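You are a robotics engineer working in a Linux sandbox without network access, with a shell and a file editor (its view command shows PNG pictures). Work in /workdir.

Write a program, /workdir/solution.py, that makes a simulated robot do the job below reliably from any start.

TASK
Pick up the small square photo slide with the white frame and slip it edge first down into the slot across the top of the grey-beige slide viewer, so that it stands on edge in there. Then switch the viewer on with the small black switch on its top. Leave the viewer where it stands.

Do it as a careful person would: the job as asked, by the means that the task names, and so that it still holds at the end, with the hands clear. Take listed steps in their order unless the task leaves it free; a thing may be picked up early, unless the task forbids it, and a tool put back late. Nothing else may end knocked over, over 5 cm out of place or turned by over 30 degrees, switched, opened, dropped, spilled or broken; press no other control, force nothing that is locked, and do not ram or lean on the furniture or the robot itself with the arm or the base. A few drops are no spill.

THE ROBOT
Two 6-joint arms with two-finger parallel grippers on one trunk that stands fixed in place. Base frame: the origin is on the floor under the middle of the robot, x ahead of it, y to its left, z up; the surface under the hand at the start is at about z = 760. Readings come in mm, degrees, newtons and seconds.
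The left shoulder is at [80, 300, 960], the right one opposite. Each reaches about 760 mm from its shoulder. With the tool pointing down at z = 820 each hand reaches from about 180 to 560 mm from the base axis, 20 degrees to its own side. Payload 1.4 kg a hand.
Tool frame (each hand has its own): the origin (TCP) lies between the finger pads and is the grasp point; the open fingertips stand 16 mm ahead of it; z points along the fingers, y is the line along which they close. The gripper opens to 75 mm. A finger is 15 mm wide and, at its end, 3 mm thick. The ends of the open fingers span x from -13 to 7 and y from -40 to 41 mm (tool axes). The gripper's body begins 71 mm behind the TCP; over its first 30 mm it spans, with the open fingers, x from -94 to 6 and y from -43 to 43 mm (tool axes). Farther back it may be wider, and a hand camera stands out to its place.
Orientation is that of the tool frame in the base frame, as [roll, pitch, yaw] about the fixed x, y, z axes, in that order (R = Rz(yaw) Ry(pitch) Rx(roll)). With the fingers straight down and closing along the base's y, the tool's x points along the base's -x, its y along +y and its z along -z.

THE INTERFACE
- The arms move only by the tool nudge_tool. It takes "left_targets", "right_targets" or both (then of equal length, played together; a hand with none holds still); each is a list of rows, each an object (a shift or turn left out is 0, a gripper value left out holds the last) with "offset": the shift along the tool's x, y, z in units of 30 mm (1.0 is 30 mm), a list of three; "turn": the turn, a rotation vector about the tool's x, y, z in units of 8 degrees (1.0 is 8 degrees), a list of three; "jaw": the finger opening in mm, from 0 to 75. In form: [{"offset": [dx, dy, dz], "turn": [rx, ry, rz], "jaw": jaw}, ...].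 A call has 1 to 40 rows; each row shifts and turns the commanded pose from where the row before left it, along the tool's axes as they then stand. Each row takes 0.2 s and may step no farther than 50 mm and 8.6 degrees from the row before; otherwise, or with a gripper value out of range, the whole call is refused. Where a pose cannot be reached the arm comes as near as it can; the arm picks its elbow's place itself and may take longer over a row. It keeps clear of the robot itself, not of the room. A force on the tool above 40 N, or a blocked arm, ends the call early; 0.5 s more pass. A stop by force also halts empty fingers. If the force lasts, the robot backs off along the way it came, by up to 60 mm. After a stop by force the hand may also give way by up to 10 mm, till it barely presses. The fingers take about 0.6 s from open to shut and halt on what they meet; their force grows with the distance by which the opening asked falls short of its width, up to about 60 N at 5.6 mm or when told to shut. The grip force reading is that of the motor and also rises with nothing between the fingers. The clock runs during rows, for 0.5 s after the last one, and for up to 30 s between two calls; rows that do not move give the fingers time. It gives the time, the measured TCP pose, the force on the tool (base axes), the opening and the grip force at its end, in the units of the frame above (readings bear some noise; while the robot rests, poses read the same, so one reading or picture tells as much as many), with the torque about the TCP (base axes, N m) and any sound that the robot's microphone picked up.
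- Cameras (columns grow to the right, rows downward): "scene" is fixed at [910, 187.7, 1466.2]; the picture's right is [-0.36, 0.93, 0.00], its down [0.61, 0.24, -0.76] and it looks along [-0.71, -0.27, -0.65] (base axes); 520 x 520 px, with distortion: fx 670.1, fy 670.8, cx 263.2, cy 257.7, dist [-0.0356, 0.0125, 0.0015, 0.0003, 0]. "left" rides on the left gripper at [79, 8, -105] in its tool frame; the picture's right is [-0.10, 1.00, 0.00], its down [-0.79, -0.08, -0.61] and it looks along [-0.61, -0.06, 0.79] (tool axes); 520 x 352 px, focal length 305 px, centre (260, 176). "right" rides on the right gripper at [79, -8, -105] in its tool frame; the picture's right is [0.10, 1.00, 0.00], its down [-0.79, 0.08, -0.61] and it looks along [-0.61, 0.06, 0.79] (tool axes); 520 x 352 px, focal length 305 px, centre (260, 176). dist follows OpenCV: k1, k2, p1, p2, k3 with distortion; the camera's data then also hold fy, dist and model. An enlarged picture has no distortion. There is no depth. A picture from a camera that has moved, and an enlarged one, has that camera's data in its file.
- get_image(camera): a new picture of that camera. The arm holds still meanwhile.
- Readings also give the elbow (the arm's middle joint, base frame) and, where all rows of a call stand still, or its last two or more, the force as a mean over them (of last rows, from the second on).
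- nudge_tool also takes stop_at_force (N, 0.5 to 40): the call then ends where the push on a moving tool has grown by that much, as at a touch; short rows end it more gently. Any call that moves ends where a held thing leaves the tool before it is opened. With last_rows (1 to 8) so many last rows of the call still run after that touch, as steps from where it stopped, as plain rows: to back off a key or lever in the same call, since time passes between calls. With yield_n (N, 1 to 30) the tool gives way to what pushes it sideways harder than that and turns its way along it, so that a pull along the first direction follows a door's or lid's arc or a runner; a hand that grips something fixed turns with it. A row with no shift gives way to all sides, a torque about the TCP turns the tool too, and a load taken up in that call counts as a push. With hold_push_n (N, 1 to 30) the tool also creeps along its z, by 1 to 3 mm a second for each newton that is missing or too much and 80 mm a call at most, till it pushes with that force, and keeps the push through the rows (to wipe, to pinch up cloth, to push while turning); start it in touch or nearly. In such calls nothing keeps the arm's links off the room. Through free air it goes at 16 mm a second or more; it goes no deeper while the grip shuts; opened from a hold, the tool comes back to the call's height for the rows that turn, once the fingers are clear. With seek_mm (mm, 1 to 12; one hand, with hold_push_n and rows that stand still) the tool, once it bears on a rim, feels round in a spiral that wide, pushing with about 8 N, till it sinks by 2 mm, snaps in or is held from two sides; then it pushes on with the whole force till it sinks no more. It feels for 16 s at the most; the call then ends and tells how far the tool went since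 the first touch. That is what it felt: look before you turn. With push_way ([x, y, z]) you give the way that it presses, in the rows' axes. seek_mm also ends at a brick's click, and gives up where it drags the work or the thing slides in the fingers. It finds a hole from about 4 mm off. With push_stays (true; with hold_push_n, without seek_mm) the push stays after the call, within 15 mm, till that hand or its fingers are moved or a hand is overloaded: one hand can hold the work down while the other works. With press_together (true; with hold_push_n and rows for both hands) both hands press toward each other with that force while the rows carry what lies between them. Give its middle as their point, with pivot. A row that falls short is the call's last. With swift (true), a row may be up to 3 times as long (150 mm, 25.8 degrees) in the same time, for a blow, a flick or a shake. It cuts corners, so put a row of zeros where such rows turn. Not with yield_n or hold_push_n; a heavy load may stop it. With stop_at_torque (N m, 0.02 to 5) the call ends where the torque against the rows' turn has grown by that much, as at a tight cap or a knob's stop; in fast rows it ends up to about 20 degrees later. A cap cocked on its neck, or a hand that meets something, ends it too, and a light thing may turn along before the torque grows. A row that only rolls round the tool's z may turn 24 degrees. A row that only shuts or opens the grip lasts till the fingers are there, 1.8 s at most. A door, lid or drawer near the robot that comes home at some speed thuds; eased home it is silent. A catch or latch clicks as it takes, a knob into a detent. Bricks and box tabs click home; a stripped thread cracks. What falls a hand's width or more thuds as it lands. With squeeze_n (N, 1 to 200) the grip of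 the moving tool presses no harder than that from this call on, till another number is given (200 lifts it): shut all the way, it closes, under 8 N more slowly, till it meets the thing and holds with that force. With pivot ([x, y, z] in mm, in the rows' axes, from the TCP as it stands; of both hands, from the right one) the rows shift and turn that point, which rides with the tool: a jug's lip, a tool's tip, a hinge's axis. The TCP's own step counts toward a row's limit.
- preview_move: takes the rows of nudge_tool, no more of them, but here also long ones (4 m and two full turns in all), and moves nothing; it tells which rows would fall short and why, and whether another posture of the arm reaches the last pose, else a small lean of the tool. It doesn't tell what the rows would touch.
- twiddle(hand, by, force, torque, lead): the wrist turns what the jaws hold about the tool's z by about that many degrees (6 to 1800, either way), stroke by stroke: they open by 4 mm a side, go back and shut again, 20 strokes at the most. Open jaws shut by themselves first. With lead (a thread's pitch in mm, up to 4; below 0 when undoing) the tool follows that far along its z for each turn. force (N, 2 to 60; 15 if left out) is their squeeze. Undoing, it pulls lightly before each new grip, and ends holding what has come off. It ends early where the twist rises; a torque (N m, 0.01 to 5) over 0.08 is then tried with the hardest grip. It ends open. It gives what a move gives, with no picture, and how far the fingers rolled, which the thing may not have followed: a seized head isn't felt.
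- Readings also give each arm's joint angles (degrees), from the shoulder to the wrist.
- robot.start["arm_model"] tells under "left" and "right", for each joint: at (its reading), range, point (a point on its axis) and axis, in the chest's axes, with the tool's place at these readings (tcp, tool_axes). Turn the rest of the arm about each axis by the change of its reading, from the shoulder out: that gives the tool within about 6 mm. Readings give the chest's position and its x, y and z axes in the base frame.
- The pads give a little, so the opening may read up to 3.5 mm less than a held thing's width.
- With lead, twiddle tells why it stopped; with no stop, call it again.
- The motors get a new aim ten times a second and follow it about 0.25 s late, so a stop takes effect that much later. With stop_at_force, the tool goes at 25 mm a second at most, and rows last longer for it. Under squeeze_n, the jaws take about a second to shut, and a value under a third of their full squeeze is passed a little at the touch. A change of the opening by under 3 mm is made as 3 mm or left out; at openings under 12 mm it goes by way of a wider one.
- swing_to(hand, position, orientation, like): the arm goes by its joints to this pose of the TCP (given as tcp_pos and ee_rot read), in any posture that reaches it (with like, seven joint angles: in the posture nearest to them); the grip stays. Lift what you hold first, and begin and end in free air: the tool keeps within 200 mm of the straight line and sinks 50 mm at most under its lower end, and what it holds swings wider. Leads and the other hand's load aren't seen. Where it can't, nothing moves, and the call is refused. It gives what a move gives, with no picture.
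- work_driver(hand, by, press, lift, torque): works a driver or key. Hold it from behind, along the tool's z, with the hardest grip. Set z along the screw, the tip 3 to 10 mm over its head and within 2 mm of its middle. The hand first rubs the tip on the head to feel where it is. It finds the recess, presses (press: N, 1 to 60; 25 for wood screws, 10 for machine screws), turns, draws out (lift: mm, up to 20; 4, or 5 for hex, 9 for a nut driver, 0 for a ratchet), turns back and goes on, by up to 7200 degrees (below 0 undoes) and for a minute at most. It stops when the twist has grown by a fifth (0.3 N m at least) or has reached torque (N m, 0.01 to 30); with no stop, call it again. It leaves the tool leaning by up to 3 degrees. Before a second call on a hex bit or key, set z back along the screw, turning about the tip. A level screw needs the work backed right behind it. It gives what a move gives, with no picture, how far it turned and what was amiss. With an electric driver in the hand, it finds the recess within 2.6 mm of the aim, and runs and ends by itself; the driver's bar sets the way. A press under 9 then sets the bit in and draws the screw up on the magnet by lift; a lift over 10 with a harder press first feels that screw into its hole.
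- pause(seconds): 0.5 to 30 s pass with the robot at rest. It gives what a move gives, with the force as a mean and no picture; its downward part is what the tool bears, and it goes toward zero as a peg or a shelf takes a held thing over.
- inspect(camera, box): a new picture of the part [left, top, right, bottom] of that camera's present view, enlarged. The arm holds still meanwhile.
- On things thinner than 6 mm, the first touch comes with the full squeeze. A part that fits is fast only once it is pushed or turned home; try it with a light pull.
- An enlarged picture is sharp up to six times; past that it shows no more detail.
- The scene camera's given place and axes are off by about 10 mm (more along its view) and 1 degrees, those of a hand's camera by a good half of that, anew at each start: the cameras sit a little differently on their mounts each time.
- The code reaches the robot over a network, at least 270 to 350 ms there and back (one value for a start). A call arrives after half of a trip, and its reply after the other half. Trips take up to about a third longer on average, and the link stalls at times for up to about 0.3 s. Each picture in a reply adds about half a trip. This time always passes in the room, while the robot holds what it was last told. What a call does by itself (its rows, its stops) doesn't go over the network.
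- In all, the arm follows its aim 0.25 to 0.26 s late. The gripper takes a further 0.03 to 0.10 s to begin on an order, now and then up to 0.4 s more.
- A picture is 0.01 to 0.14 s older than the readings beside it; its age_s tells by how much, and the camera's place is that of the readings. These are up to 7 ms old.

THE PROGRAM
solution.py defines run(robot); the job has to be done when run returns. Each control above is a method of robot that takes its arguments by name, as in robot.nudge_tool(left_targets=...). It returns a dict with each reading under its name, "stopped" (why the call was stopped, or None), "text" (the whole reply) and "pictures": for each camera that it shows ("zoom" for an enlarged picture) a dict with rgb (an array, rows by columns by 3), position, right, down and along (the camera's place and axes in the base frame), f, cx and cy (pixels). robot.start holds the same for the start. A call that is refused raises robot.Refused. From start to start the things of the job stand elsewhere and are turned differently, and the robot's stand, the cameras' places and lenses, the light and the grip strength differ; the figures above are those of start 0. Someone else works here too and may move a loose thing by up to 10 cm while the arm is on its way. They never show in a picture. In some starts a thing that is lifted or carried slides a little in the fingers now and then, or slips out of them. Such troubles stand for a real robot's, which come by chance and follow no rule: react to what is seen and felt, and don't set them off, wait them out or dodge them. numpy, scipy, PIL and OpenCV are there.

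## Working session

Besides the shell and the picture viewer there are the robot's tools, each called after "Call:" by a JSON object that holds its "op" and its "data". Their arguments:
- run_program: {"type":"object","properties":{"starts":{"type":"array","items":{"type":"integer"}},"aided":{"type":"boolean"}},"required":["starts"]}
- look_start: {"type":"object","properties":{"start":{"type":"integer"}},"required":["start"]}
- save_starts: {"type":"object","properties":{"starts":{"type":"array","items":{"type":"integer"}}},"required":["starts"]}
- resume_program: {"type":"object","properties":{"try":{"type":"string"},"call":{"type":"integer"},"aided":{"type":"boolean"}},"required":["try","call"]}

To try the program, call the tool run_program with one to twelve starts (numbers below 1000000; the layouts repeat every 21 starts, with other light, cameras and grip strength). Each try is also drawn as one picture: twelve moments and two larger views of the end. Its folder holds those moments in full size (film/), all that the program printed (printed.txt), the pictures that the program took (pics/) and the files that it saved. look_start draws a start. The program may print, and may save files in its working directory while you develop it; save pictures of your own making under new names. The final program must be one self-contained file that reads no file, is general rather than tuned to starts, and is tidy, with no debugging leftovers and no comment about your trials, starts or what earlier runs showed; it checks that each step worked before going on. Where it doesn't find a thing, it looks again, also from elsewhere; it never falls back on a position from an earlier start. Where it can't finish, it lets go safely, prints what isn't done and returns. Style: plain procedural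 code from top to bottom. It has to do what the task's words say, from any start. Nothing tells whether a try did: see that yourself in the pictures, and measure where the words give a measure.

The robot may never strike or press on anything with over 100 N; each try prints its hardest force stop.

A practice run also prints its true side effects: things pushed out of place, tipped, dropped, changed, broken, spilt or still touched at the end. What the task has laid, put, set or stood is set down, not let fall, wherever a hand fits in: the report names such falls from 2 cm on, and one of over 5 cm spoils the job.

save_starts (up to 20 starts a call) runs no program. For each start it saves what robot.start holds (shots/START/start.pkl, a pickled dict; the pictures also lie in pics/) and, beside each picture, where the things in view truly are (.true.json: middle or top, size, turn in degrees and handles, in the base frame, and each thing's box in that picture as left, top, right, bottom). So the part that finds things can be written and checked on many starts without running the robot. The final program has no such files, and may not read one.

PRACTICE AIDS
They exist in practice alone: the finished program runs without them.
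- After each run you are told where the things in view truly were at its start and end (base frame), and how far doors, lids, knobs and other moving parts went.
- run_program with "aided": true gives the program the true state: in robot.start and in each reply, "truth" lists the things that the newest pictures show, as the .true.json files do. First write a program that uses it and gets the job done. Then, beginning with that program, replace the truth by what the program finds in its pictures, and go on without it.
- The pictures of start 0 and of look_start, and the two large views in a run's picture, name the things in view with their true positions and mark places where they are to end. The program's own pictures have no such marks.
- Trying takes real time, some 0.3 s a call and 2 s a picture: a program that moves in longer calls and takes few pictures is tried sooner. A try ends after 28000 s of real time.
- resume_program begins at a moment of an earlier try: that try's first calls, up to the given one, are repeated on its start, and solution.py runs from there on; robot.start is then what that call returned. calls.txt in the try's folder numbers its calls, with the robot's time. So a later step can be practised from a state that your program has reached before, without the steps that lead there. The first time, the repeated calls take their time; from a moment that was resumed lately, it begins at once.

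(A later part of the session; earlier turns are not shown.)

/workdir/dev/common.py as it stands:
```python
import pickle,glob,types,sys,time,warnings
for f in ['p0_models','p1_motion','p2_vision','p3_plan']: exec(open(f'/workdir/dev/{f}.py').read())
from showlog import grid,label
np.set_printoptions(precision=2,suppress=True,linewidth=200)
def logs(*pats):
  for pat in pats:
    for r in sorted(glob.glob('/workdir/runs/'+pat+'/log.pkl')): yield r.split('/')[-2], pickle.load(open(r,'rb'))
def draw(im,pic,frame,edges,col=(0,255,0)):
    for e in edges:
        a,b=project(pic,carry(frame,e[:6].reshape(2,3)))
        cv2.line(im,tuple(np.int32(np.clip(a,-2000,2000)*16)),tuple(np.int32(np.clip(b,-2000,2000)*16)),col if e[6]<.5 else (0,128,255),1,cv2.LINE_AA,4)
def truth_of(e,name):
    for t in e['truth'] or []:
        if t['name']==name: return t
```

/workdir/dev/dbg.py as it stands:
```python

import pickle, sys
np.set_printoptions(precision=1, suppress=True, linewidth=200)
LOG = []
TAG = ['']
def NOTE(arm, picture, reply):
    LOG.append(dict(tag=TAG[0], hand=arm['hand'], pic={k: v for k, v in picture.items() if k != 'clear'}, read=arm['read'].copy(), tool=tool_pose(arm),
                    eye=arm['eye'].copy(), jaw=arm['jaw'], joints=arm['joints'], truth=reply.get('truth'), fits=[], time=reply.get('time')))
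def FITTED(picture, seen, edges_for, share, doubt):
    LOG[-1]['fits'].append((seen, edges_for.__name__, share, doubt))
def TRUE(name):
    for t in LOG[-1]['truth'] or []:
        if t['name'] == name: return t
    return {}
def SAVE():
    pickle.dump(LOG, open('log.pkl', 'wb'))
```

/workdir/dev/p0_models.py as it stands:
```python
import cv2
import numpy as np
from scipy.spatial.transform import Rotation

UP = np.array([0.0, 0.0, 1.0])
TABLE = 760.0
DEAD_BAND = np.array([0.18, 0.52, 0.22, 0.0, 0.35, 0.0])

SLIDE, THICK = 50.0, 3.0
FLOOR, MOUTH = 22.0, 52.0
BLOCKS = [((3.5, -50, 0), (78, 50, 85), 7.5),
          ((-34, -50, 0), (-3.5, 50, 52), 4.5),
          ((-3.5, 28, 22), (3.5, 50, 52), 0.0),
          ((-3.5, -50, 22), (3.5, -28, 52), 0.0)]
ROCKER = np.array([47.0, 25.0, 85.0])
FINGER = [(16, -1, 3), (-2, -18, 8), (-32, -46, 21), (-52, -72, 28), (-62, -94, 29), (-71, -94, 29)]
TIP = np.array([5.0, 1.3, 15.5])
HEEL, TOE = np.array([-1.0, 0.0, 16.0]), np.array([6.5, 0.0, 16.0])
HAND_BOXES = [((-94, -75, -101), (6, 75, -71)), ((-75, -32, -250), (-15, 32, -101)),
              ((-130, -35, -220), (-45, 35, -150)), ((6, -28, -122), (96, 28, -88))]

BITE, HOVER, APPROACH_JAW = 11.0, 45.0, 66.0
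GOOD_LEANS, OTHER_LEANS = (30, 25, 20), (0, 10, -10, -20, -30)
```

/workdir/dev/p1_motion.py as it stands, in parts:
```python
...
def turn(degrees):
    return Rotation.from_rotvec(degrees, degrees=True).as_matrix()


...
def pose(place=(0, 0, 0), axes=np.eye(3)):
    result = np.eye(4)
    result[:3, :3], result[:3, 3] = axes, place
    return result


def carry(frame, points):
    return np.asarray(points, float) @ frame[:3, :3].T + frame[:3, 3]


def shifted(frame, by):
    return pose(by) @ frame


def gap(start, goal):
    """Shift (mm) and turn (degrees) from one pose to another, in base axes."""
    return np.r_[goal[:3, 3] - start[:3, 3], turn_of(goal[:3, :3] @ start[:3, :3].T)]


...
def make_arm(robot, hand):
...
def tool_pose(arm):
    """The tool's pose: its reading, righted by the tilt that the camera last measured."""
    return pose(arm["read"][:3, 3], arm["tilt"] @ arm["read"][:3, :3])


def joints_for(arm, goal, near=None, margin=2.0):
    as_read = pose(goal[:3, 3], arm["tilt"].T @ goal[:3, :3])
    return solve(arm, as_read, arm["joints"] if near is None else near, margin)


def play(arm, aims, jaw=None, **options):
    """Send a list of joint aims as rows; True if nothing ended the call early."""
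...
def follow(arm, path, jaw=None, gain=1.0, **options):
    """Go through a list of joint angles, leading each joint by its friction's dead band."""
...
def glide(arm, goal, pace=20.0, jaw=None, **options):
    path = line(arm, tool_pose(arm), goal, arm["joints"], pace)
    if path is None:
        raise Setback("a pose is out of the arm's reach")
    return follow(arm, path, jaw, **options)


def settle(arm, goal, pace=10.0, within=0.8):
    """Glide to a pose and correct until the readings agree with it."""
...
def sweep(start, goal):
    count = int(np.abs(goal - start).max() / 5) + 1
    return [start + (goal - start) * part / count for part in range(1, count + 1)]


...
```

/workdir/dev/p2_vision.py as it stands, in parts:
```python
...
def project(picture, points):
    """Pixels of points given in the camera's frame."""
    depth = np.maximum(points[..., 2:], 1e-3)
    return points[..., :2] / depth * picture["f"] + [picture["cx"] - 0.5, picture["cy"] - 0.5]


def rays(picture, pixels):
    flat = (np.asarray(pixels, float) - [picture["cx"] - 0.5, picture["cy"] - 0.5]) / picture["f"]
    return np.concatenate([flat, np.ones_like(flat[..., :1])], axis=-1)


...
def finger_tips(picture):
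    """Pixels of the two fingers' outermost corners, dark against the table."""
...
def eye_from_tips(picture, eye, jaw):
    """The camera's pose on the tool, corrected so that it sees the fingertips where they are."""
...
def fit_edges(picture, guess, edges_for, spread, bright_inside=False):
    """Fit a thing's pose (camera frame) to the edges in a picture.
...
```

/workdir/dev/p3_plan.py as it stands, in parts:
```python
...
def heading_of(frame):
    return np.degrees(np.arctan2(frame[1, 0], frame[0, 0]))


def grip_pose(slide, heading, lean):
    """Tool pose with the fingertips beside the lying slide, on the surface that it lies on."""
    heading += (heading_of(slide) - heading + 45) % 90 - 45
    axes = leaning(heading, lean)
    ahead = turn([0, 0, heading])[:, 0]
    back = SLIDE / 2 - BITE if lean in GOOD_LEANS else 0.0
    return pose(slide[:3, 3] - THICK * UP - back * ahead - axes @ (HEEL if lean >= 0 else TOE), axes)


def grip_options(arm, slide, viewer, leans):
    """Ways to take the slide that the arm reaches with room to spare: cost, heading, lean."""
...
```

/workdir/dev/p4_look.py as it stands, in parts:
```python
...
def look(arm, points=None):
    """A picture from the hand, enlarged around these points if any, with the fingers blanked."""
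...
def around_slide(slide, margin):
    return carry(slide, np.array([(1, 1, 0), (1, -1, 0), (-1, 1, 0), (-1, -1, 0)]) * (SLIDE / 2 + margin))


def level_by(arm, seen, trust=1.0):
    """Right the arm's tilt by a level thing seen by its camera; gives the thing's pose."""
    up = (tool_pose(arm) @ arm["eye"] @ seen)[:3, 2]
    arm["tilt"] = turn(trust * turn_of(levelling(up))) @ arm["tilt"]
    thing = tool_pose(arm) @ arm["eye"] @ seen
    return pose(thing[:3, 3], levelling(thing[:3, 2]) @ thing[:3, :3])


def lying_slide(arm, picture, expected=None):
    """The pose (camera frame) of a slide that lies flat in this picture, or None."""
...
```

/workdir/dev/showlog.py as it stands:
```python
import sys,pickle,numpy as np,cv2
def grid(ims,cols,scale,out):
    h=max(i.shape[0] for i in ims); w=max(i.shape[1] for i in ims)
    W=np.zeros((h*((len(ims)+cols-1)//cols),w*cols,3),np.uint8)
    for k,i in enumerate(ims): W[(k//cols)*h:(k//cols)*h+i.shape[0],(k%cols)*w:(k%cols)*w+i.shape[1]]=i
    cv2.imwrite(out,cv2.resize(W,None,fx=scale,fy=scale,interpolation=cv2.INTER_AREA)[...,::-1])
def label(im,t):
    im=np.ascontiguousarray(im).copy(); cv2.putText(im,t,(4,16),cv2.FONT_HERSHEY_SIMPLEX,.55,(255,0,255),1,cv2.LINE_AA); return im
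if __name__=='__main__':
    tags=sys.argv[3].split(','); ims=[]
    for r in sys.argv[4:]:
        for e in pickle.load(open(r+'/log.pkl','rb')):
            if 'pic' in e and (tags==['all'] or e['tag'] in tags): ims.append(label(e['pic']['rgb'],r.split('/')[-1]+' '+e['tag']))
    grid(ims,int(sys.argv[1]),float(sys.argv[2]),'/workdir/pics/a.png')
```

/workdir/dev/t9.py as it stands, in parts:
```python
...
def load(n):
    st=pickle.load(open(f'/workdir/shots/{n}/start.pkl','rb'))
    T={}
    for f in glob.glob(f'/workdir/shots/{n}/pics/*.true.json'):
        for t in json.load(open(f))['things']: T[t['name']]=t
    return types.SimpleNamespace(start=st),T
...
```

Call:
{"op": "run_program", "data": {"starts": [4], "aided": true}}

```text
start 4: the program ran to its end; ended at 65 s after 59 calls; force stops 0; side effects: none; picture: runs/012_start4/film.png
truly, at the start (base frame, mm): photo slide middle [384.0, -172.0, 761.0], turned 122.0 degrees; slide viewer switch middle [469.0, 95.0, 849.0], turned to -0.0 degrees (shut 0.0, open 24.0); slide viewer middle [443.0, 70.0, 802.0], turned 90.0 degrees; battery tester button middle [620.0, 380.0, 784.0], slid to -0.0 (shut 0.0, open 2.0); rechargeable battery middle [630.0, 280.0, 767.0], turned -105.0 degrees; rechargeable battery middle [630.0, 320.0, 767.0], turned 90.0 degrees; battery tester middle [640.0, 400.0, 773.0], turned -90.0 degrees; money jar lid middle [699.0, -320.0, 898.0], turned to -0.0 degrees (shut 0.0, open 110.0); coin middle [638.0, -446.0, 761.0], turned -30.0 degrees; tin of metal polish middle [410.0, -590.0, 771.0], turned -90.0 degrees; counting money jar middle [705.0, -320.0, 830.0], turned -90.0 degrees; coin middle [671.0, -410.0, 761.0], turned -30.0 degrees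; money jar zero button middle [730.0, -320.0, 909.0], slid to -0.0 (shut 0.0, open 2.0); music box middle [630.0, -630.0, 795.0], turned -90.0 degrees
truly, at the end (base frame, mm): photo slide middle [390.0, -172.0, 761.0], turned 118.0 degrees; slide viewer slot top [423.0, 70.0, 782.0], turned 91.0 degrees; slide viewer switch middle [470.0, 96.0, 849.0], turned to -0.0 degrees (shut 0.0, open 24.0); slide viewer middle [445.0, 71.0, 802.0], turned 91.0 degrees; battery tester button middle [620.0, 380.0, 784.0], slid to -0.0 (shut 0.0, open 2.0); rechargeable battery middle [630.0, 280.0, 767.0], turned -105.0 degrees; rechargeable battery middle [630.0, 320.0, 767.0], turned 90.0 degrees; battery tester middle [640.0, 400.0, 773.0], turned -90.0 degrees
truly, parts that move: slide viewer switch turns from 0 (shut) to 24 (open) degrees: -0 at the start, -0 to -0 on the way, -0 at the end; battery tester button slides from 0 (shut) to 2 (open) mm: -0 at the start, -0 to -0 on the way, -0 at the end; money jar lid turns from 0 (shut) to 110 (open) degrees: -0 at the start, -0 to -0 on the way, -0 at the end; money jar zero button slides from 0 (shut) to 2 (open) mm: -0 at the start, -0 to -0 on the way, -0 at the end
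ide [ 384.2 -170.7  758.5] F [-4.9 -0.7  3.7]
miss [ 0.1 -0.3 -7.3 -0.8 -1.  -0.2] tilt [-0.4 -0.5 -0. ] doubt [1.2 5.2 5.2] slide [ 384.6 -170.9  757.9] F [-5.6 -1.1  5.9]
closed jaw 49.4 gf 15.7 F [-0.5 -1.5  6.2] stopped None
  held change [1.2 0.3 0.8 1.  2.3 2. ] 1.0 doubt [0.5 0.6 2.6 5.7 9.  1.4] truth [386.0, -170.0, 762.0] 0 123.0
lifted jaw 20.8 gf 0.1 F [1.8 0.9 0.2] stopped stopped in row 5 (right hand): the held thing left the tool; the commanded pose is now the measured one
  held change [-5.  -2.4 -1.4  2.4  3.1 -4.6] 0.69 doubt [ 4.4  1.  11.9  8.8 30.8  2.7] truth [390.0, -172.0, 761.0] 0 118.0
carried jaw 0.0 gf 16.8 F [2.5 4.8 1.4] stopped None
  held change [ 0.8  0.3  0.2 -0.2 -0.4  0.6] 0.07 doubt [ 4.1  3.2  8.8  9.5 19.   4.9] truth [390.0, -172.0, 761.0] 0 118.0
viewer [422.5  75.  760.9] -1.0 0.82 tilt [-1.9 -0.4  0. ] lower edge [-43.5  -3.8  85.1] rot [-1.8 20.1  1.3] F [2.5 4.8 1.4]
  held change [ 0.3 -1.  -0.  -0.1  0.2  0.5] 0.07 doubt [ 4.9  2.7  8.   9.7 17.7  6.7] truth [390.0, -172.0, 761.0] 0 118.0
viewer [421.2  77.  761.9] -1.9 0.75 tilt [-1.6  0.3  0. ] lower edge [-13.3  -0.5  71. ] rot [-0.3  0.3  1.1] F [ 2.   2.1 -2.1]
  held change [-0.6 -1.8  0.5 -0.3  0.7  0.3] 0.13 doubt [ 4.6  2.8  8.3  9.7 17.2  6.1] truth [390.0, -172.0, 761.0] 0 118.0
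viewer [422.4  75.7 761. ] -2.1 0.71 tilt [-1.6  0.6  0. ] lower edge [-2.4  3.5 61.7] rot [-0.2 -0.3  0.6] F [-2.2 -2.6  1.1]
  held change [ 0.  -1.6  0.7 -0.3  0.4  0.2] 0.13 doubt [ 4.2  2.3  6.9  9.4 16.6  6.1] truth [390.0, -172.0, 761.0] 0 118.0
viewer [422.3  75.8 760.5] -2.6 0.67 tilt [-1.4  0.7  0. ] lower edge [-1.5  0.9 56.5] rot [-0.1 -0.2  0.8] F [-2.  -2.7  1.5]
  held change [-0.  -1.   0.1 -0.1  0.2  0. ] 0.07 doubt [ 9.   3.3  9.   9.9 19.3  7.9] truth [390.0, -172.0, 761.0] 0 118.0
viewer [425.3  74.4 762.2] -0.4 0.83 tilt [-2.2 -2.7 -0. ] lower edge [-2.3  1.6 45.6] rot [-1.1 -3.5 -1.9] F [-0.4 -0.4  1.6]
  held change [-3.   0.2 -1.2 -0.2  2.   0.5] 0.36 doubt [ 4.3  6.7  9.2  9.3 18.9  3.8] truth [390.0, -172.0, 761.0] 0 118.0
viewer [425.6  75.  761.1] -0.3 0.78 tilt [-2.2 -2.9 -0. ] lower edge [ 1.1  1.2 39.4] rot [-0.2 -2.3 -0.2] F [-0.6  1.6  0.8]
  held change [ 0.5 -0.2  0.2 -0.  -0.3 -0. ] 0.0 doubt [ 5.9  6.1  9.5  9.9 19.3  9.1] truth [390.0, -172.0, 761.0] 0 118.0
viewer [425.   75.  760.5] -0.3 0.76 tilt [-2.2 -1.8 -0. ] lower edge [-0.2 -1.2 26.5] rot [-0.   1.3  0.1] F [-2.7 -2.8  1.4]
opened jaw 61.8 gf 0.2 F [-2.2 -3.2  0.5] stopped None
```

```bash
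cd /workdir; head -12 runs/012_start4/printed.txt; cat > dev/showfit.py <<'EOF'
import os; os.chdir('/workdir/dev')
exec(open('common.py').read())
cols,scale,tags=int(sys.argv[1]),float(sys.argv[2]),sys.argv[3].split(','); ims=[]
for r in sys.argv[4:]:
    for k,e in enumerate(pickle.load(open('/workdir/'+r+'/log.pkl','rb'))):
        if 'pic' in e and (tags==['all'] or e['tag'] in tags or str(k) in tags):
            o=e['pic']['rgb'].copy()
            for F,fn,share,doubt in e.get('fits',[]):
                for ed in globals()[fn](np.linalg.inv(F)[:3,3]):
                    for p in project(e['pic'],carry(F,ed[:6].reshape(2,3))): cv2.circle(o,tuple(np.int32(np.clip(np.rint(p),-999,999))),1,(0,255,0) if ed[6]<.5 else (0,128,255),-1)
            ims.append(label(o,r.split('/')[-1]+f" {k} "+e['tag']+' '+' '.join('%.2f'%f[2] for f in e.get('fits',[]))))
grid(ims,cols,scale,'/workdir/pics/a.png')
EOF
python3 dev/showfit.py 3 1 0,1,2,3,4,5,6,7,9 runs/012_start4
```

```text
right 122.0 30
miss [ -1.3   2.2 -49.    0.1  -0.   -1. ] tilt [-0.1  0.2  0. ] doubt [ 2.9 13.1 12.3] slide [ 383.5 -170.1  760.3] F [-5.7 -0.2  0.7]
miss [  0.3  -0.4 -44.8  -0.4  -0.    0.1] tilt [0.2 0.1 0. ] doubt [1.6 7.6 7.4] slide [ 383.7 -170.3  759.8] F [-2.3  0.2  0.1]
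miss [  0.1  -0.4 -20.9   0.1   0.4  -0. ] tilt [-0.1 -0.1  0. ] doubt [1.2 5.8 5.7] slide [ 383.6 -170.7  759.2] F [-2.3 -0.7  1.9]
miss [ 1.  -0.6 -7.   0.3  0.5  0. ] tilt [-0.5 -0.6  0. ] doubt [1.1 5.3 5.4] slide [ 383.9 -170.7  758.8] F [-3.5  1.3  1.8]
miss [ 0.6 -0.6 -7.  -0.1  0.2 -0. ] tilt [-0.6 -0.8  0. ] doubt [1.1 5.1 5.2] slide [ 384.2 -170.7  758.5] F [-4.9 -0.7  3.7]
miss [ 0.1 -0.3 -7.3 -0.8 -1.  -0.2] tilt [-0.4 -0.5 -0. ] doubt [1.2 5.2 5.2] slide [ 384.6 -170.9  757.9] F [-5.6 -1.1  5.9]
closed jaw 49.4 gf 15.7 F [-0.5 -1.5  6.2] stopped None
  held change [1.2 0.3 0.8 1.  2.3 2. ] 1.0 doubt [0.5 0.6 2.6 5.7 9.  1.4] truth [386.0, -170.0, 762.0] 0 123.0
lifted jaw 20.8 gf 0.1 F [1.8 0.9 0.2] stopped stopped in row 5 (right hand): the held thing left the tool; the commanded pose is now the measured one
  held change [-5.  -2.4 -1.4  2.4  3.1 -4.6] 0.69 doubt [ 4.4  1.  11.9  8.8 30.8  2.7] truth [390.0, -172.0, 761.0] 0 118.0
carried jaw 0.0 gf 16.8 F [2.5 4.8 1.4] stopped None
```

View /workdir/pics/a.png

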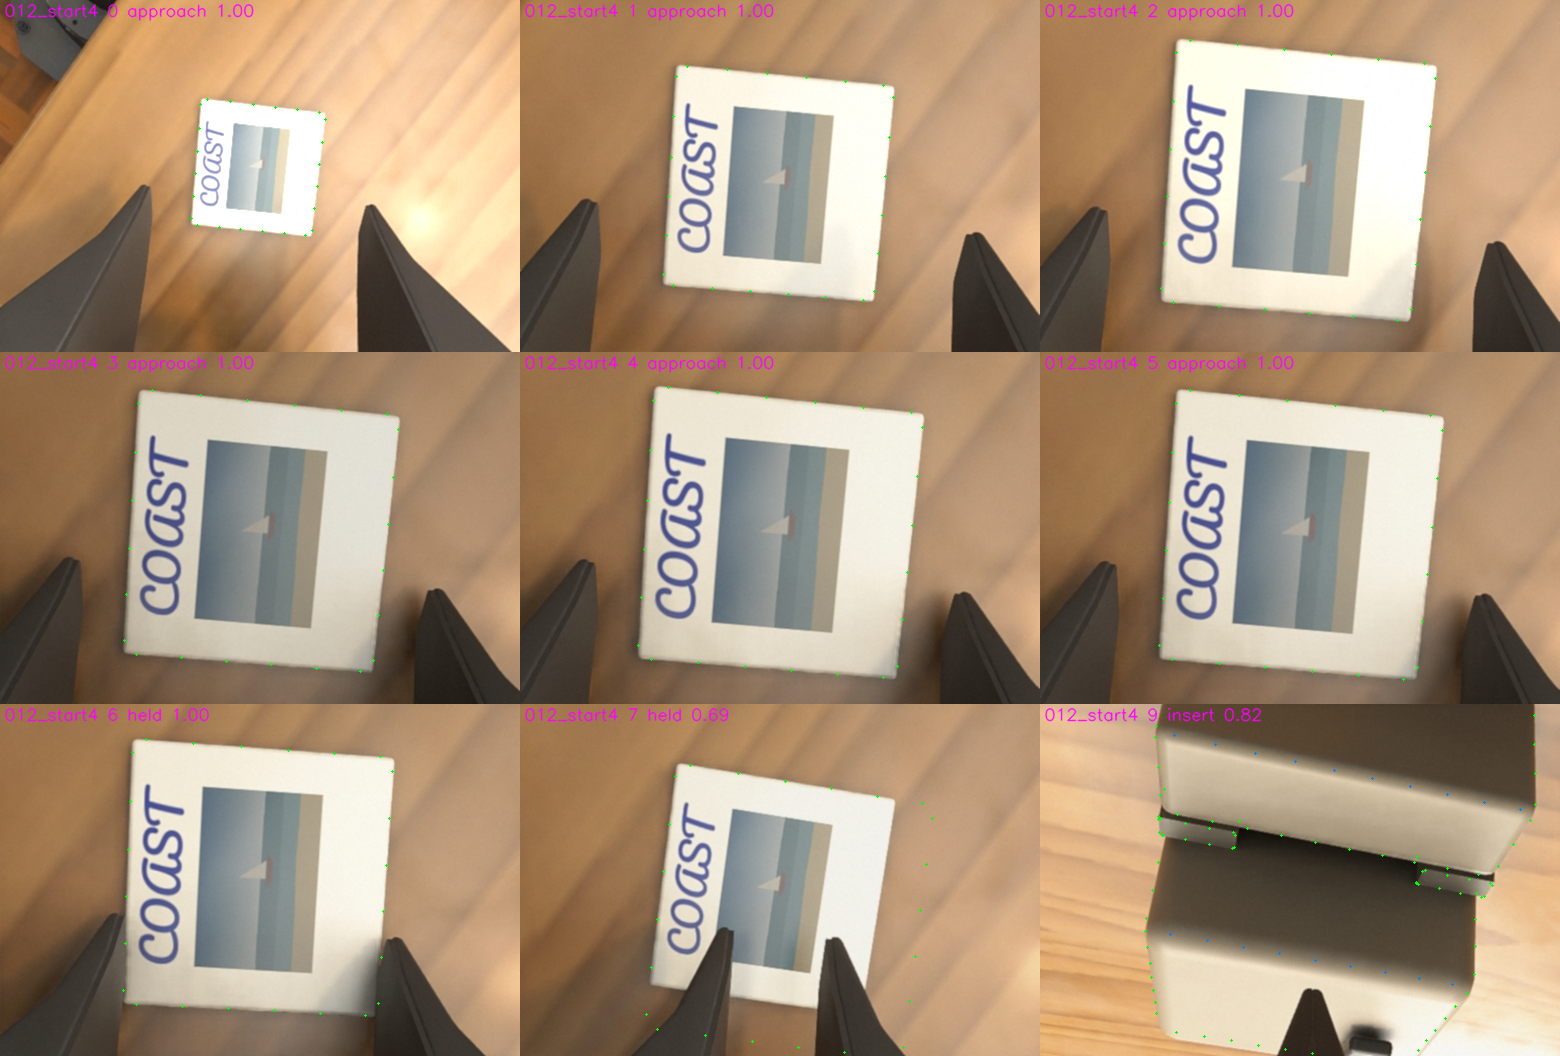

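```bash
cd /workdir/dev; cat > e6.py <<'EOF'

def far(arm,T,jaw=None):
    q=joints_for(arm,T,arm['home'])
    up=np.array([0,-10,0,0,0,0.])
    follow(arm,sweep(arm['joints'],arm['joints']+up)+sweep(arm['joints']+up,q+up)+sweep(q+up,q),jaw)
def run(robot):
  try: go(robot)
  finally: SAVE()
def go(robot):
    arms={h:make_arm(robot,h) for h in ['left','right']}
    T={t['name']:t for t in robot.start['truth']}
    viewer=pose(np.array(T['slide viewer']['centre'])*[1,1,0]+[-22,0,760])
    slide=pose(np.array(T['photo slide']['centre'])*[1,1,0]+[0,0,763],turn([0,0,T['photo slide']['yaw']]))
    cost,hand,heading,lean=min((c,h,a,l) for h in arms for c,a,l in grip_options(arms[h],slide,viewer,GOOD_LEANS))
    arm=arms[hand]; print(hand,heading,lean)
    TAG[0]='tips'
    for jaw in (75,55,35,15,75):
        play(arm,[arm['aim']]*4,jaw=jaw)
        r=robot.inspect(camera=hand,box=[130,88,390,264]); NOTE(arm,r['pictures']['zoom'],r)
    nominal=arm['eye']
    arm['eye']=eye_from_tips(r['pictures']['zoom'],arm['eye'],arm['jaw'])
    print('eye',gap(nominal,arm['eye']))
    far(arm,shifted(grip_pose(slide,heading,lean),HOVER*UP),APPROACH_JAW)
    for lean in (35,30,20,10,0,-10,-20,-30):
      TAG[0]='lean%d'%lean
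      try:
        for height,margin in ((20,45),(12,12),(-8,6),(None,5)):
            seen,doubt=lying_slide(arm,look(arm,around_slide(slide,margin)),slide)
            slide=level_by(arm,seen)
            grip=grip_pose(slide,heading,lean)
            if height is None: break
            if height>0: settle(arm,shifted(grip,height*UP))
            else: glide(arm,shifted(grip,height*UP),pace=4)
        tool=tool_pose(arm)
        print(lean,'true lean',round(np.degrees(np.arcsin(tool[2,0])),1),'roll',round(np.degrees(tool[2,1]),1),'tcp height',round(tool[2,3]-slide[2,3]+3,2),'read z',arm['read'][2,3],'miss',gap(tool,grip)[2].round(1),'F',arm['force'])
        glide(arm,shifted(grip,20*UP))
      except Setback as e: print(lean,e)
EOF
cat p0_models.py p1_motion.py p2_vision.py p3_plan.py p4_look.py dbg.py e6.py > ../solution.py
```

```text
(no output)
```

Call:
{"op": "run_program", "data": {"starts": [4,14], "aided": true}}

```text
start 4: the program crashed; ended at 17 s after 12 calls; force stops 0; side effects: none; picture: runs/013_start4/film.png
truly, at the start (base frame, mm): photo slide middle [384.0, -172.0, 761.0], turned 122.0 degrees; slide viewer switch middle [469.0, 95.0, 849.0], turned to -0.0 degrees (shut 0.0, open 24.0); slide viewer middle [443.0, 70.0, 802.0], turned 90.0 degrees; battery tester button middle [620.0, 380.0, 784.0], slid to -0.0 (shut 0.0, open 2.0); rechargeable battery middle [630.0, 280.0, 767.0], turned -105.0 degrees; rechargeable battery middle [630.0, 320.0, 767.0], turned 90.0 degrees; battery tester middle [640.0, 400.0, 773.0], turned -90.0 degrees; money jar lid middle [699.0, -320.0, 898.0], turned to -0.0 degrees (shut 0.0, open 110.0); coin middle [638.0, -446.0, 761.0], turned -30.0 degrees; tin of metal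 polish middle [410.0, -590.0, 771.0], turned -90.0 degrees; counting money jar middle [705.0, -320.0, 830.0], turned -90.0 degrees; coin middle [671.0, -410.0, 761.0], turned -30.0 degrees; money jar zero button middle [730.0, -320.0, 909.0], slid to -0.0 (shut 0.0, open 2.0); music box middle [630.0, -630.0, 795.0], turned -90.0 degrees
truly, at the end (base frame, mm): photo slide middle [356.0, -110.0, 761.0], turned 122.0 degrees; slide viewer switch middle [469.0, 95.0, 849.0], turned to -0.0 degrees (shut 0.0, open 24.0); slide viewer middle [443.0, 70.0, 802.0], turned 90.0 degrees; battery tester button middle [620.0, 380.0, 784.0], slid to -0.0 (shut 0.0, open 2.0); rechargeable battery middle [630.0, 280.0, 767.0], turned -105.0 degrees; rechargeable battery middle [630.0, 320.0, 767.0], turned 90.0 degrees; battery tester middle [640.0, 400.0, 773.0], turned -90.0 degrees; counting money jar middle [705.0, -320.0, 830.0], turned -90.0 degrees; money jar lid middle [699.0, -320.0, 898.0], turned to -0.0 degrees (shut 0.0, open 110.0); coin middle [671.0, -410.0, 761.0], turned -30.0 degrees; coin middle [638.0, -446.0, 761.0], turned -30.0 degrees; money jar zero button middle [730.0, -320.0, 909.0], slid to -0.0 (shut 0.0, open 2.0); tin of metal polish middle [410.0, -590.0, 771.0], turned -90.0 degrees
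truly, parts that move: slide viewer switch turns from 0 (shut) to 24 (open) degrees: -0 at the start, -0 to -0 on the way, -0 at the end; battery tester button slides from 0 (shut) to 2 (open) mm: -0 at the start, -0 to -0 on the way, -0 at the end; money jar lid turns from 0 (shut) to 110 (open) degrees: -0 at the start, -0 to -0 on the way, -0 at the end; money jar zero button slides from 0 (shut) to 2 (open) mm: -0 at the start, -0 to -0 on the way, -0 at the end
right 122.0 30
eye [-5.6  1.4 -1.3  0.   0.  -0. ]
Traceback (most recent call last):
  File "solution.py", line 558, in run
    try: go(robot)
         ~~^^^^^^^
  File "solution.py", line 580, in go
    slide=level_by(arm,seen)
  File "solution.py", line 517, in level_by
    up = (tool_pose(arm) @ arm["eye"] @ seen)[:3, 2]
          ~~~~~~~~~~~~~~~~~~~~~~~~~~~~^~~~~~
ValueError: matmul: Input operand 1 does not have enough dimensions (has 0, gufunc core with signature (n?,k),(k,m?)->(n?,m?) requires 1)

start 14: the program crashed; ended at 24 s after 19 calls; force stops 0; side effects: none; picture: runs/013_start14/film.png
truly, at the start (base frame, mm): photo slide middle [382.0, -141.0, 761.0], turned -119.0 degrees; slide viewer switch middle [469.0, 45.0, 849.0], turned to -0.0 degrees (shut 0.0, open 24.0); battery tester button middle [620.0, 330.0, 784.0], slid to -0.0 (shut 0.0, open 2.0); rechargeable battery middle [630.0, 270.0, 767.0], turned 90.0 degrees; rechargeable battery middle [630.0, 230.0, 767.0], turned -105.0 degrees; battery tester middle [640.0, 350.0, 773.0], turned -90.0 degrees; slide viewer middle [443.0, 20.0, 802.0], turned 90.0 degrees; coin middle [595.0, -496.0, 761.0], turned -30.0 degrees; counting money jar middle [705.0, -370.0, 830.0], turned -90.0 degrees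; coin middle [585.0, -532.0, 761.0], turned -30.0 degrees; coin middle [629.0, -532.0, 761.0], turned -30.0 degrees; lever nutcracker middle [650.0, 630.0, 794.0], turned -90.0 degrees
truly, at the end (base frame, mm): photo slide middle [354.0, -51.0, 761.0], turned -118.0 degrees; slide viewer slot top [421.0, 20.0, 782.0], turned 90.0 degrees; slide viewer switch middle [469.0, 45.0, 849.0], turned to -0.0 degrees (shut 0.0, open 24.0); slide viewer middle [443.0, 20.0, 802.0], turned 90.0 degrees; battery tester button middle [620.0, 330.0, 784.0], slid to -0.0 (shut 0.0, open 2.0); rechargeable battery middle [630.0, 270.0, 767.0], turned 90.0 degrees; rechargeable battery middle [630.0, 230.0, 767.0], turned -105.0 degrees; battery tester middle [640.0, 350.0, 773.0], turned -90.0 degrees; lever nutcracker middle [650.0, 630.0, 794.0], turned -90.0 degrees
truly, parts that move: slide viewer switch turns from 0 (shut) to 24 (open) degrees: -0 at the start, -0 to -0 on the way, -0 at the end; battery tester button slides from 0 (shut) to 2 (open) mm: -0 at the start, -0 to -0 on the way, -0 at the end
right 151.0 30
eye [ 2.2  4.8 -6.8  0.1  0.  -0.2]
Traceback (most recent call last):
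  File "solution.py", line 558, in run
    try: go(robot)
         ~~^^^^^^^
  File "solution.py", line 580, in go
    slide=level_by(arm,seen)
  File "solution.py", line 517, in level_by
    up = (tool_pose(arm) @ arm["eye"] @ seen)[:3, 2]
          ~~~~~~~~~~~~~~~~~~~~~~~~~~~~^~~~~~
ValueError: matmul: Input operand 1 does not have enough dimensions (has 0, gufunc core with signature (n?,k),(k,m?)->(n?,m?) requires 1)
```

```bash
cd /workdir/dev; python3 - <<'EOF'
s=open('e6.py').read()
s=s.replace('''            slide=level_by(arm,seen)
''','''            while seen is None or np.linalg.norm((tool_pose(arm)@arm['eye']@seen-slide)[:2,3])>15:
                print('moved')
                glide(arm,shifted(tool_pose(arm),20*UP))
                seen,doubt=lying_slide(arm,look(arm),None)
                slide=level_by(arm,seen)
                far(arm,shifted(grip_pose(slide,heading,lean),HOVER*UP))
                seen,doubt=lying_slide(arm,look(arm,around_slide(slide,30)),slide)
            slide=level_by(arm,seen)
''')
open('e6.py','w').write(s)
EOF
cat p0_models.py p1_motion.py p2_vision.py p3_plan.py p4_look.py dbg.py e6.py > ../solution.py
```

```text
(no output)
```

Call:
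{"op": "run_program", "data": {"starts": [4,10], "aided": true}}

```text
start 4: the program ran to its end; ended at 118 s after 115 calls; force stops 0; side effects: none; picture: runs/014_start4/film.png
truly, at the start (base frame, mm): photo slide middle [384.0, -172.0, 761.0], turned 122.0 degrees; slide viewer switch middle [469.0, 95.0, 849.0], turned to -0.0 degrees (shut 0.0, open 24.0); slide viewer middle [443.0, 70.0, 802.0], turned 90.0 degrees; battery tester button middle [620.0, 380.0, 784.0], slid to -0.0 (shut 0.0, open 2.0); rechargeable battery middle [630.0, 280.0, 767.0], turned -105.0 degrees; rechargeable battery middle [630.0, 320.0, 767.0], turned 90.0 degrees; battery tester middle [640.0, 400.0, 773.0], turned -90.0 degrees; money jar lid middle [699.0, -320.0, 898.0], turned to -0.0 degrees (shut 0.0, open 110.0); coin middle [638.0, -446.0, 761.0], turned -30.0 degrees; tin of metal polish middle [410.0, -590.0, 771.0], turned -90.0 degrees; counting money jar middle [705.0, -320.0, 830.0], turned -90.0 degrees; coin middle [671.0, -410.0, 761.0], turned -30.0 degrees; money jar zero button middle [730.0, -320.0, 909.0], slid to -0.0 (shut 0.0, open 2.0); music box middle [630.0, -630.0, 795.0], turned -90.0 degrees
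truly, at the end (base frame, mm): photo slide middle [384.0, -172.0, 761.0], turned 122.0 degrees; slide viewer switch middle [469.0, 95.0, 849.0], turned to -0.0 degrees (shut 0.0, open 24.0); slide viewer middle [443.0, 70.0, 802.0], turned 90.0 degrees; battery tester button middle [620.0, 380.0, 784.0], slid to -0.0 (shut 0.0, open 2.0); rechargeable battery middle [630.0, 320.0, 767.0], turned 90.0 degrees; rechargeable battery middle [630.0, 280.0, 767.0], turned -105.0 degrees; battery tester middle [640.0, 400.0, 773.0], turned -90.0 degrees; coin middle [590.0, -410.0, 761.0], turned -30.0 degrees; coin middle [630.0, -410.0, 761.0], turned -30.0 degrees; coin middle [595.0, -446.0, 761.0], turned -30.0 degrees; counting money jar middle [705.0, -320.0, 830.0], turned -90.0 degrees; money jar lid middle [699.0, -320.0, 898.0], turned to -0.0 degrees (shut 0.0, open 110.0); coin middle [585.0, -482.0, 761.0], turned -30.0 degrees; coin middle [671.0, -410.0, 761.0], turned -30.0 degrees; coin middle [638.0, -446.0, 761.0], turned -30.0 degrees; coin middle [629.0, -482.0, 761.0], turned -30.0 degrees
truly, parts that move: slide viewer switch turns from 0 (shut) to 24 (open) degrees: -0 at the start, -0 to -0 on the way, -0 at the end; battery tester button slides from 0 (shut) to 2 (open) mm: -0 at the start, -0 to -0 on the way, -0 at the end; money jar lid turns from 0 (shut) to 110 (open) degrees: -0 at the start, -0 to -0 on the way, -0 at the end; money jar zero button slides from 0 (shut) to 2 (open) mm: -0 at the start, -0 to -0 on the way, -0 at the end
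right 122.0 30
eye [-5.6  1.4 -1.3  0.   0.  -0. ]
35 true lean 36.0 roll -0.3 tcp height 21.32 read z 776.4 miss -7.6 F [-5.6 -1.4  5.6]
30 true lean 30.5 roll 0.2 tcp height 21.35 read z 776.1 miss -7.0 F [-4.9 -0.7  7.9]
20 true lean 19.8 roll 0.5 tcp height 21.05 read z 776.1 miss -5.7 F [-5.1 -1.1  7.3]
10 true lean 9.7 roll 0.5 tcp height 20.32 read z 776.2 miss -4.4 F [-0.7 -1.1  7. ]
0 true lean 0.1 roll 0.3 tcp height 18.98 read z 775.3 miss -3.0 F [-0.1  0.4  8.1]
-10 true lean -9.9 roll 0.3 tcp height 19.61 read z 775.8 miss -2.7 F [-2.3 -0.9  9.5]
-20 true lean -19.9 roll 0.2 tcp height 19.6 read z 776.4 miss -2.3 F [-1.6  0.   8.1]
-30 true lean -29.9 roll 0.2 tcp height 19.1 read z 775.9 miss -2.0 F [-2.7 -0.9  7.2]

start 10: the program crashed; ended at 28 s after 21 calls; force stops 0; side effects: none; picture: runs/014_start10/film.png
truly, at the start (base frame, mm): photo slide middle [373.0, -151.0, 761.0], turned 86.0 degrees; slide viewer slot top [471.0, 20.0, 782.0], turned 90.0 degrees; slide viewer switch middle [519.0, 45.0, 849.0], turned to -0.0 degrees (shut 0.0, open 24.0); battery tester button middle [670.0, 330.0, 784.0], slid to -0.0 (shut 0.0, open 2.0); rechargeable battery middle [680.0, 270.0, 767.0], turned 90.0 degrees; slide viewer middle [493.0, 20.0, 802.0], turned 90.0 degrees; rechargeable battery middle [680.0, 230.0, 767.0], turned -105.0 degrees; coin middle [640.0, -460.0, 761.0], turned -30.0 degrees; battery tester middle [690.0, 350.0, 773.0], turned -90.0 degrees; coin middle [645.0, -496.0, 761.0], turned -30.0 degrees; coin middle [680.0, -460.0, 761.0], turned -30.0 degrees; coin middle [635.0, -532.0, 761.0], turned -30.0 degrees; money jar lid middle [749.0, -370.0, 898.0], turned to -0.0 degrees (shut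 0.0, open 110.0); tin of metal polish middle [460.0, -640.0, 771.0], turned -90.0 degrees; counting money jar middle [755.0, -370.0, 830.0], turned -90.0 degrees; coin middle [688.0, -496.0, 761.0], turned -30.0 degrees
truly, at the end (base frame, mm): photo slide middle [408.0, -200.0, 761.0], turned 86.0 degrees; slide viewer slot top [471.0, 20.0, 782.0], turned 90.0 degrees; slide viewer switch middle [519.0, 45.0, 849.0], turned to -0.0 degrees (shut 0.0, open 24.0); slide viewer middle [493.0, 20.0, 802.0], turned 90.0 degrees; battery tester button middle [670.0, 330.0, 784.0], slid to -0.0 (shut 0.0, open 2.0); rechargeable battery middle [680.0, 270.0, 767.0], turned 90.0 degrees; rechargeable battery middle [680.0, 230.0, 767.0], turned -105.0 degrees; battery tester middle [690.0, 350.0, 773.0], turned -90.0 degrees; coin middle [640.0, -460.0, 761.0], turned -30.0 degrees; coin middle [680.0, -460.0, 761.0], turned -30.0 degrees; counting money jar middle [755.0, -370.0, 830.0], turned -90.0 degrees; coin middle [645.0, -496.0, 761.0], turned -30.0 degrees; money jar lid middle [749.0, -370.0, 898.0], turned to -0.0 degrees (shut 0.0, open 110.0)
truly, parts that move: slide viewer switch turns from 0 (shut) to 24 (open) degrees: -0 at the start, -0 to -0 on the way, -0 at the end; battery tester button slides from 0 (shut) to 2 (open) mm: -0 at the start, -0 to -0 on the way, -0 at the end; money jar lid turns from 0 (shut) to 110 (open) degrees: -0 at the start, -0 to -0 on the way, -0 at the end
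right 86.0 30
eye [-7.7  2.8 -4.3 -0.  -0.   0.1]
moved
solution.py:427: RuntimeWarning: All-NaN slice encountered
  window, frame, around = [np.nanmedian(sample(np.float32(white), middle + share * rim))
Traceback (most recent call last):
  File "solution.py", line 558, in run
    try: go(robot)
         ~~^^^^^^^
  File "solution.py", line 584, in go
    slide=level_by(arm,seen)
  File "solution.py", line 517, in level_by
    up = (tool_pose(arm) @ arm["eye"] @ seen)[:3, 2]
          ~~~~~~~~~~~~~~~~~~~~~~~~~~~~^~~~~~
ValueError: matmul: Input operand 1 does not have enough dimensions (has 0, gufunc core with signature (n?,k),(k,m?)->(n?,m?) requires 1)
```

```bash
cd /workdir/dev; cat > t12.py <<'EOF'
exec(open('common.py').read())
ims=[]
for name,L in logs('013*','014*'):
    E=[e for e in L if e['tag']=='tips']
    rows=[]
    for e in E:
        t=finger_tips(e['pic'])
        if t is None: print('none'); continue
        a,b=rays(e['pic'],t)@e['eye'][:3,:3].T
        # separation per unit of depth along tool z
        rows.append((e['jaw'],b[1]/b[2]-a[1]/a[2],a[0]/a[2],b[0]/b[2],(a[1]/a[2]+b[1]/b[2])/2))
        o=e['pic']['rgb'].copy()
        for p in t: cv2.circle(o,tuple(np.int32(p)),2,(0,255,0),-1)
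        ims.append(o)
    r=np.array(rows); print(name); print(np.round(r,4).tolist())
    ok=r[:,0]>30
    k,c=np.polyfit(r[ok,1],r[ok,0],1); print('depth',k,'TIP[1]',-c/2)
grid(ims[:10],5,.7,'../pics/a.png')
EOF
python3 t12.py
```

```text
013_start14
[[74.9, 0.6142, -0.6002, -0.6027, 0.0217], [55.1, 0.4577, -0.5997, -0.6032, 0.0221], [35.0, 0.3006, -0.6003, -0.6018, 0.0219], [14.9, 0.1431, -0.6011, -0.6012, 0.0222], [74.9, 0.6137, -0.6002, -0.6027, 0.0217]]
depth 127.29684920052043 TIP[1] 1.6165190049442106
013_start4
[[75.1, 0.6434, -0.5663, -0.5669, 0.0485], [55.1, 0.4786, -0.5664, -0.5664, 0.0484], [35.1, 0.3143, -0.5666, -0.566, 0.0485], [15.1, 0.1504, -0.5669, -0.5669, 0.0486], [75.1, 0.6434, -0.5663, -0.5669, 0.0485]]
depth 121.54729982498993 TIP[1] 1.5487941600453168
014_start10
[[75.0, 0.6292, -0.5443, -0.5432, 0.0388], [55.0, 0.4685, -0.5443, -0.5439, 0.0392], [35.0, 0.3073, -0.543, -0.5436, 0.0394], [15.0, 0.1473, -0.5432, -0.5433, 0.0394], [74.6, 0.6265, -0.5441, -0.5432, 0.039]]
depth 124.17548785067216 TIP[1] 1.580676636941011
014_start4
[[75.1, 0.6434, -0.5663, -0.5669, 0.0485], [55.1, 0.4786, -0.5664, -0.5664, 0.0484], [35.1, 0.3143, -0.5666, -0.566, 0.0485], [15.1, 0.1504, -0.5669, -0.5669, 0.0486], [75.1, 0.6434, -0.5663, -0.5669, 0.0485]]
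depth 121.54729982498993 TIP[1] 1.5487941600453168
```

View /workdir/pics/a.png

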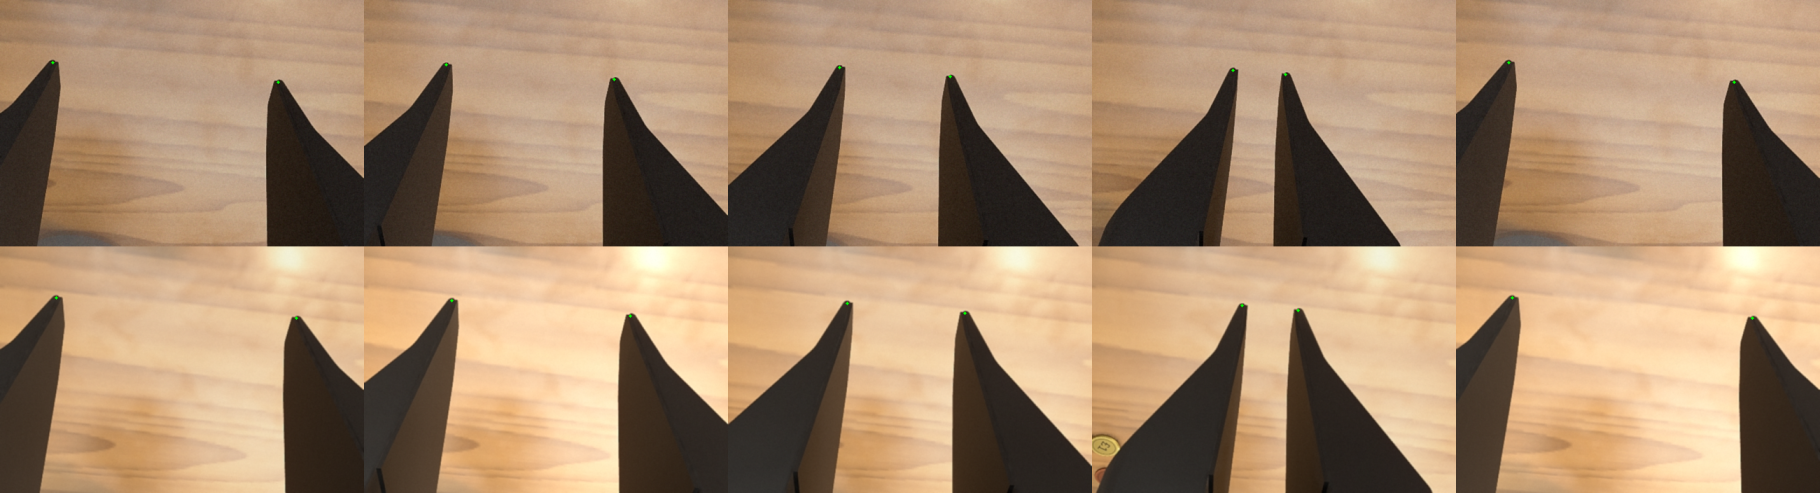

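```bash
cd /workdir/dev; python3 - <<'EOF'
s=open('p0_models.py').read()
s=s.replace('TIP = np.array([5.0, 1.3, 15.5])','TIP = np.array([5.0, 1.58, 15.0])').replace('HEEL, TOE = np.array([-1.0, 0.0, 16.0]), np.array([6.5, 0.0, 16.0])','HEEL, TOE = np.array([-9.0, 0.0, 16.0]), np.array([6.0, 0.0, 16.0])')
s=s.replace('FINGER = [(16, -1, 3)','FINGER = [(16, -9, 3)').replace('BITE, HOVER, APPROACH_JAW = 11.0','BITE, HOVER, APPROACH_JAW = 9.0')
open('p0_models.py','w').write(s)
s=open('p3_plan.py').read()
s=s.replace('slide[:3, 3] - THICK * UP','slide[:3, 3] - THICK / 2 * UP')
open('p3_plan.py','w').write(s)
EOF
cat > e7.py <<'EOF'

def far(arm,T,jaw=None):
    q=joints_for(arm,T,arm['home'])
    up=np.array([0,-8,0,0,0,0.])
    follow(arm,sweep(arm['joints'],arm['joints']+up)+sweep(arm['joints']+up,q+up)+sweep(q+up,q),jaw)
def run(robot):
  try: go(robot)
  finally: SAVE()
def go(robot):
    arms={h:make_arm(robot,h) for h in ['left','right']}
    T={t['name']:t for t in robot.start['truth']}
    viewer=pose(np.array(T['slide viewer']['centre'])*[1,1,0]+[-22,0,760])
    def true_slide():
        t=[t for t in robot.get_image(camera='scene')['truth']+robot.get_image(camera=hand)['truth'] if t['name']=='photo slide'][0]
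        return pose(np.array(t['centre'])*[1,1,0]+[0,0,761.5],turn([0,0,t['yaw']]))
    hand='right'; slide=true_slide()
    cost,hand,heading,lean=min((c,h,a,l) for h in arms for c,a,l in grip_options(arms[h],slide,viewer,GOOD_LEANS))
    arm=arms[hand]; print(hand,heading,lean)
    r=robot.inspect(camera=hand,box=[130,88,390,264])
    arm['eye']=eye_from_tips(r['pictures']['zoom'],arm['eye'],arm['jaw'])
    far(arm,shifted(grip_pose(slide,heading,lean),HOVER*UP),APPROACH_JAW)
    for lean,sq in ((30,15),(30,30),(30,6),(20,15),(0,15),(30,60),(30,15)):
      TAG[0]='lean%d sq%d'%(lean,sq)
      try:
        for height,margin in ((15,45),(6,10),(-4,6),(None,5)):
            seen,doubt=lying_slide(arm,look(arm,around_slide(slide,margin)),slide)
            while seen is None or np.linalg.norm((tool_pose(arm)@arm['eye']@seen-slide)[:2,3])>15:
                print('moved')
                slide=true_slide()
                far(arm,shifted(grip_pose(slide,heading,lean),HOVER*UP))
                seen,doubt=lying_slide(arm,look(arm,around_slide(slide,30)),slide)
            slide=level_by(arm,seen,0.7)
            grip=grip_pose(slide,heading,lean)
            if height is None: break
            if height>0: settle(arm,shifted(grip,height*UP))
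            else: glide(arm,shifted(grip,height*UP),pace=4)
        tool=tool_pose(arm)
        print(lean,sq,'miss',gap(tool,grip))
        h=heading+(heading_of(slide)-heading+45)%90-45
        held=np.linalg.inv(tool)@pose(slide[:3,3],turn([0,0,h]))
        def inhand(t,held):
            pic=look(arm,around_slide(tool_pose(arm)@held,6))
            seen,share,doubt=fit_edges(pic,np.linalg.inv(arm['eye'])@held,slide_edges,[2,2,1.5,2,4,2],True)
            FITTED(pic,seen,slide_edges,share,doubt)
            new=arm['eye']@seen
            print('   ',t,'jaw',arm['jaw'],'gf',arm['reply'][hand+'_grip_force'],'change',gap(np.eye(4),np.linalg.inv(held)@new),round(share,2),'z',(TRUE('photo slide').get('centre') or [0])[-1],'tilt',TRUE('photo slide').get('tilt'),'STOP' if arm['reply']['stopped'] else '')
            return new
        play(arm,[arm['aim']]*6,jaw=0,squeeze_n=sq)
        held=inhand('shut',held)
        low=tool_pose(arm)
        ok=glide(arm,shifted(tool_pose(arm),10*UP),pace=3)
        held=inhand('up10',held)
        if ok:
            ok=glide(arm,shifted(tool_pose(arm),20*UP),pace=10)
            held=inhand('up30',held)
        if ok: glide(arm,shifted(low,0.5*UP),pace=6)
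        play(arm,[arm['aim']]*4,jaw=APPROACH_JAW)
        glide(arm,shifted(grip,25*UP))
      except Setback as e: print(lean,e)
EOF
cat p0_models.py p1_motion.py p2_vision.py p3_plan.py p4_look.py dbg.py e7.py > ../solution.py
```

```text
(no output)
```

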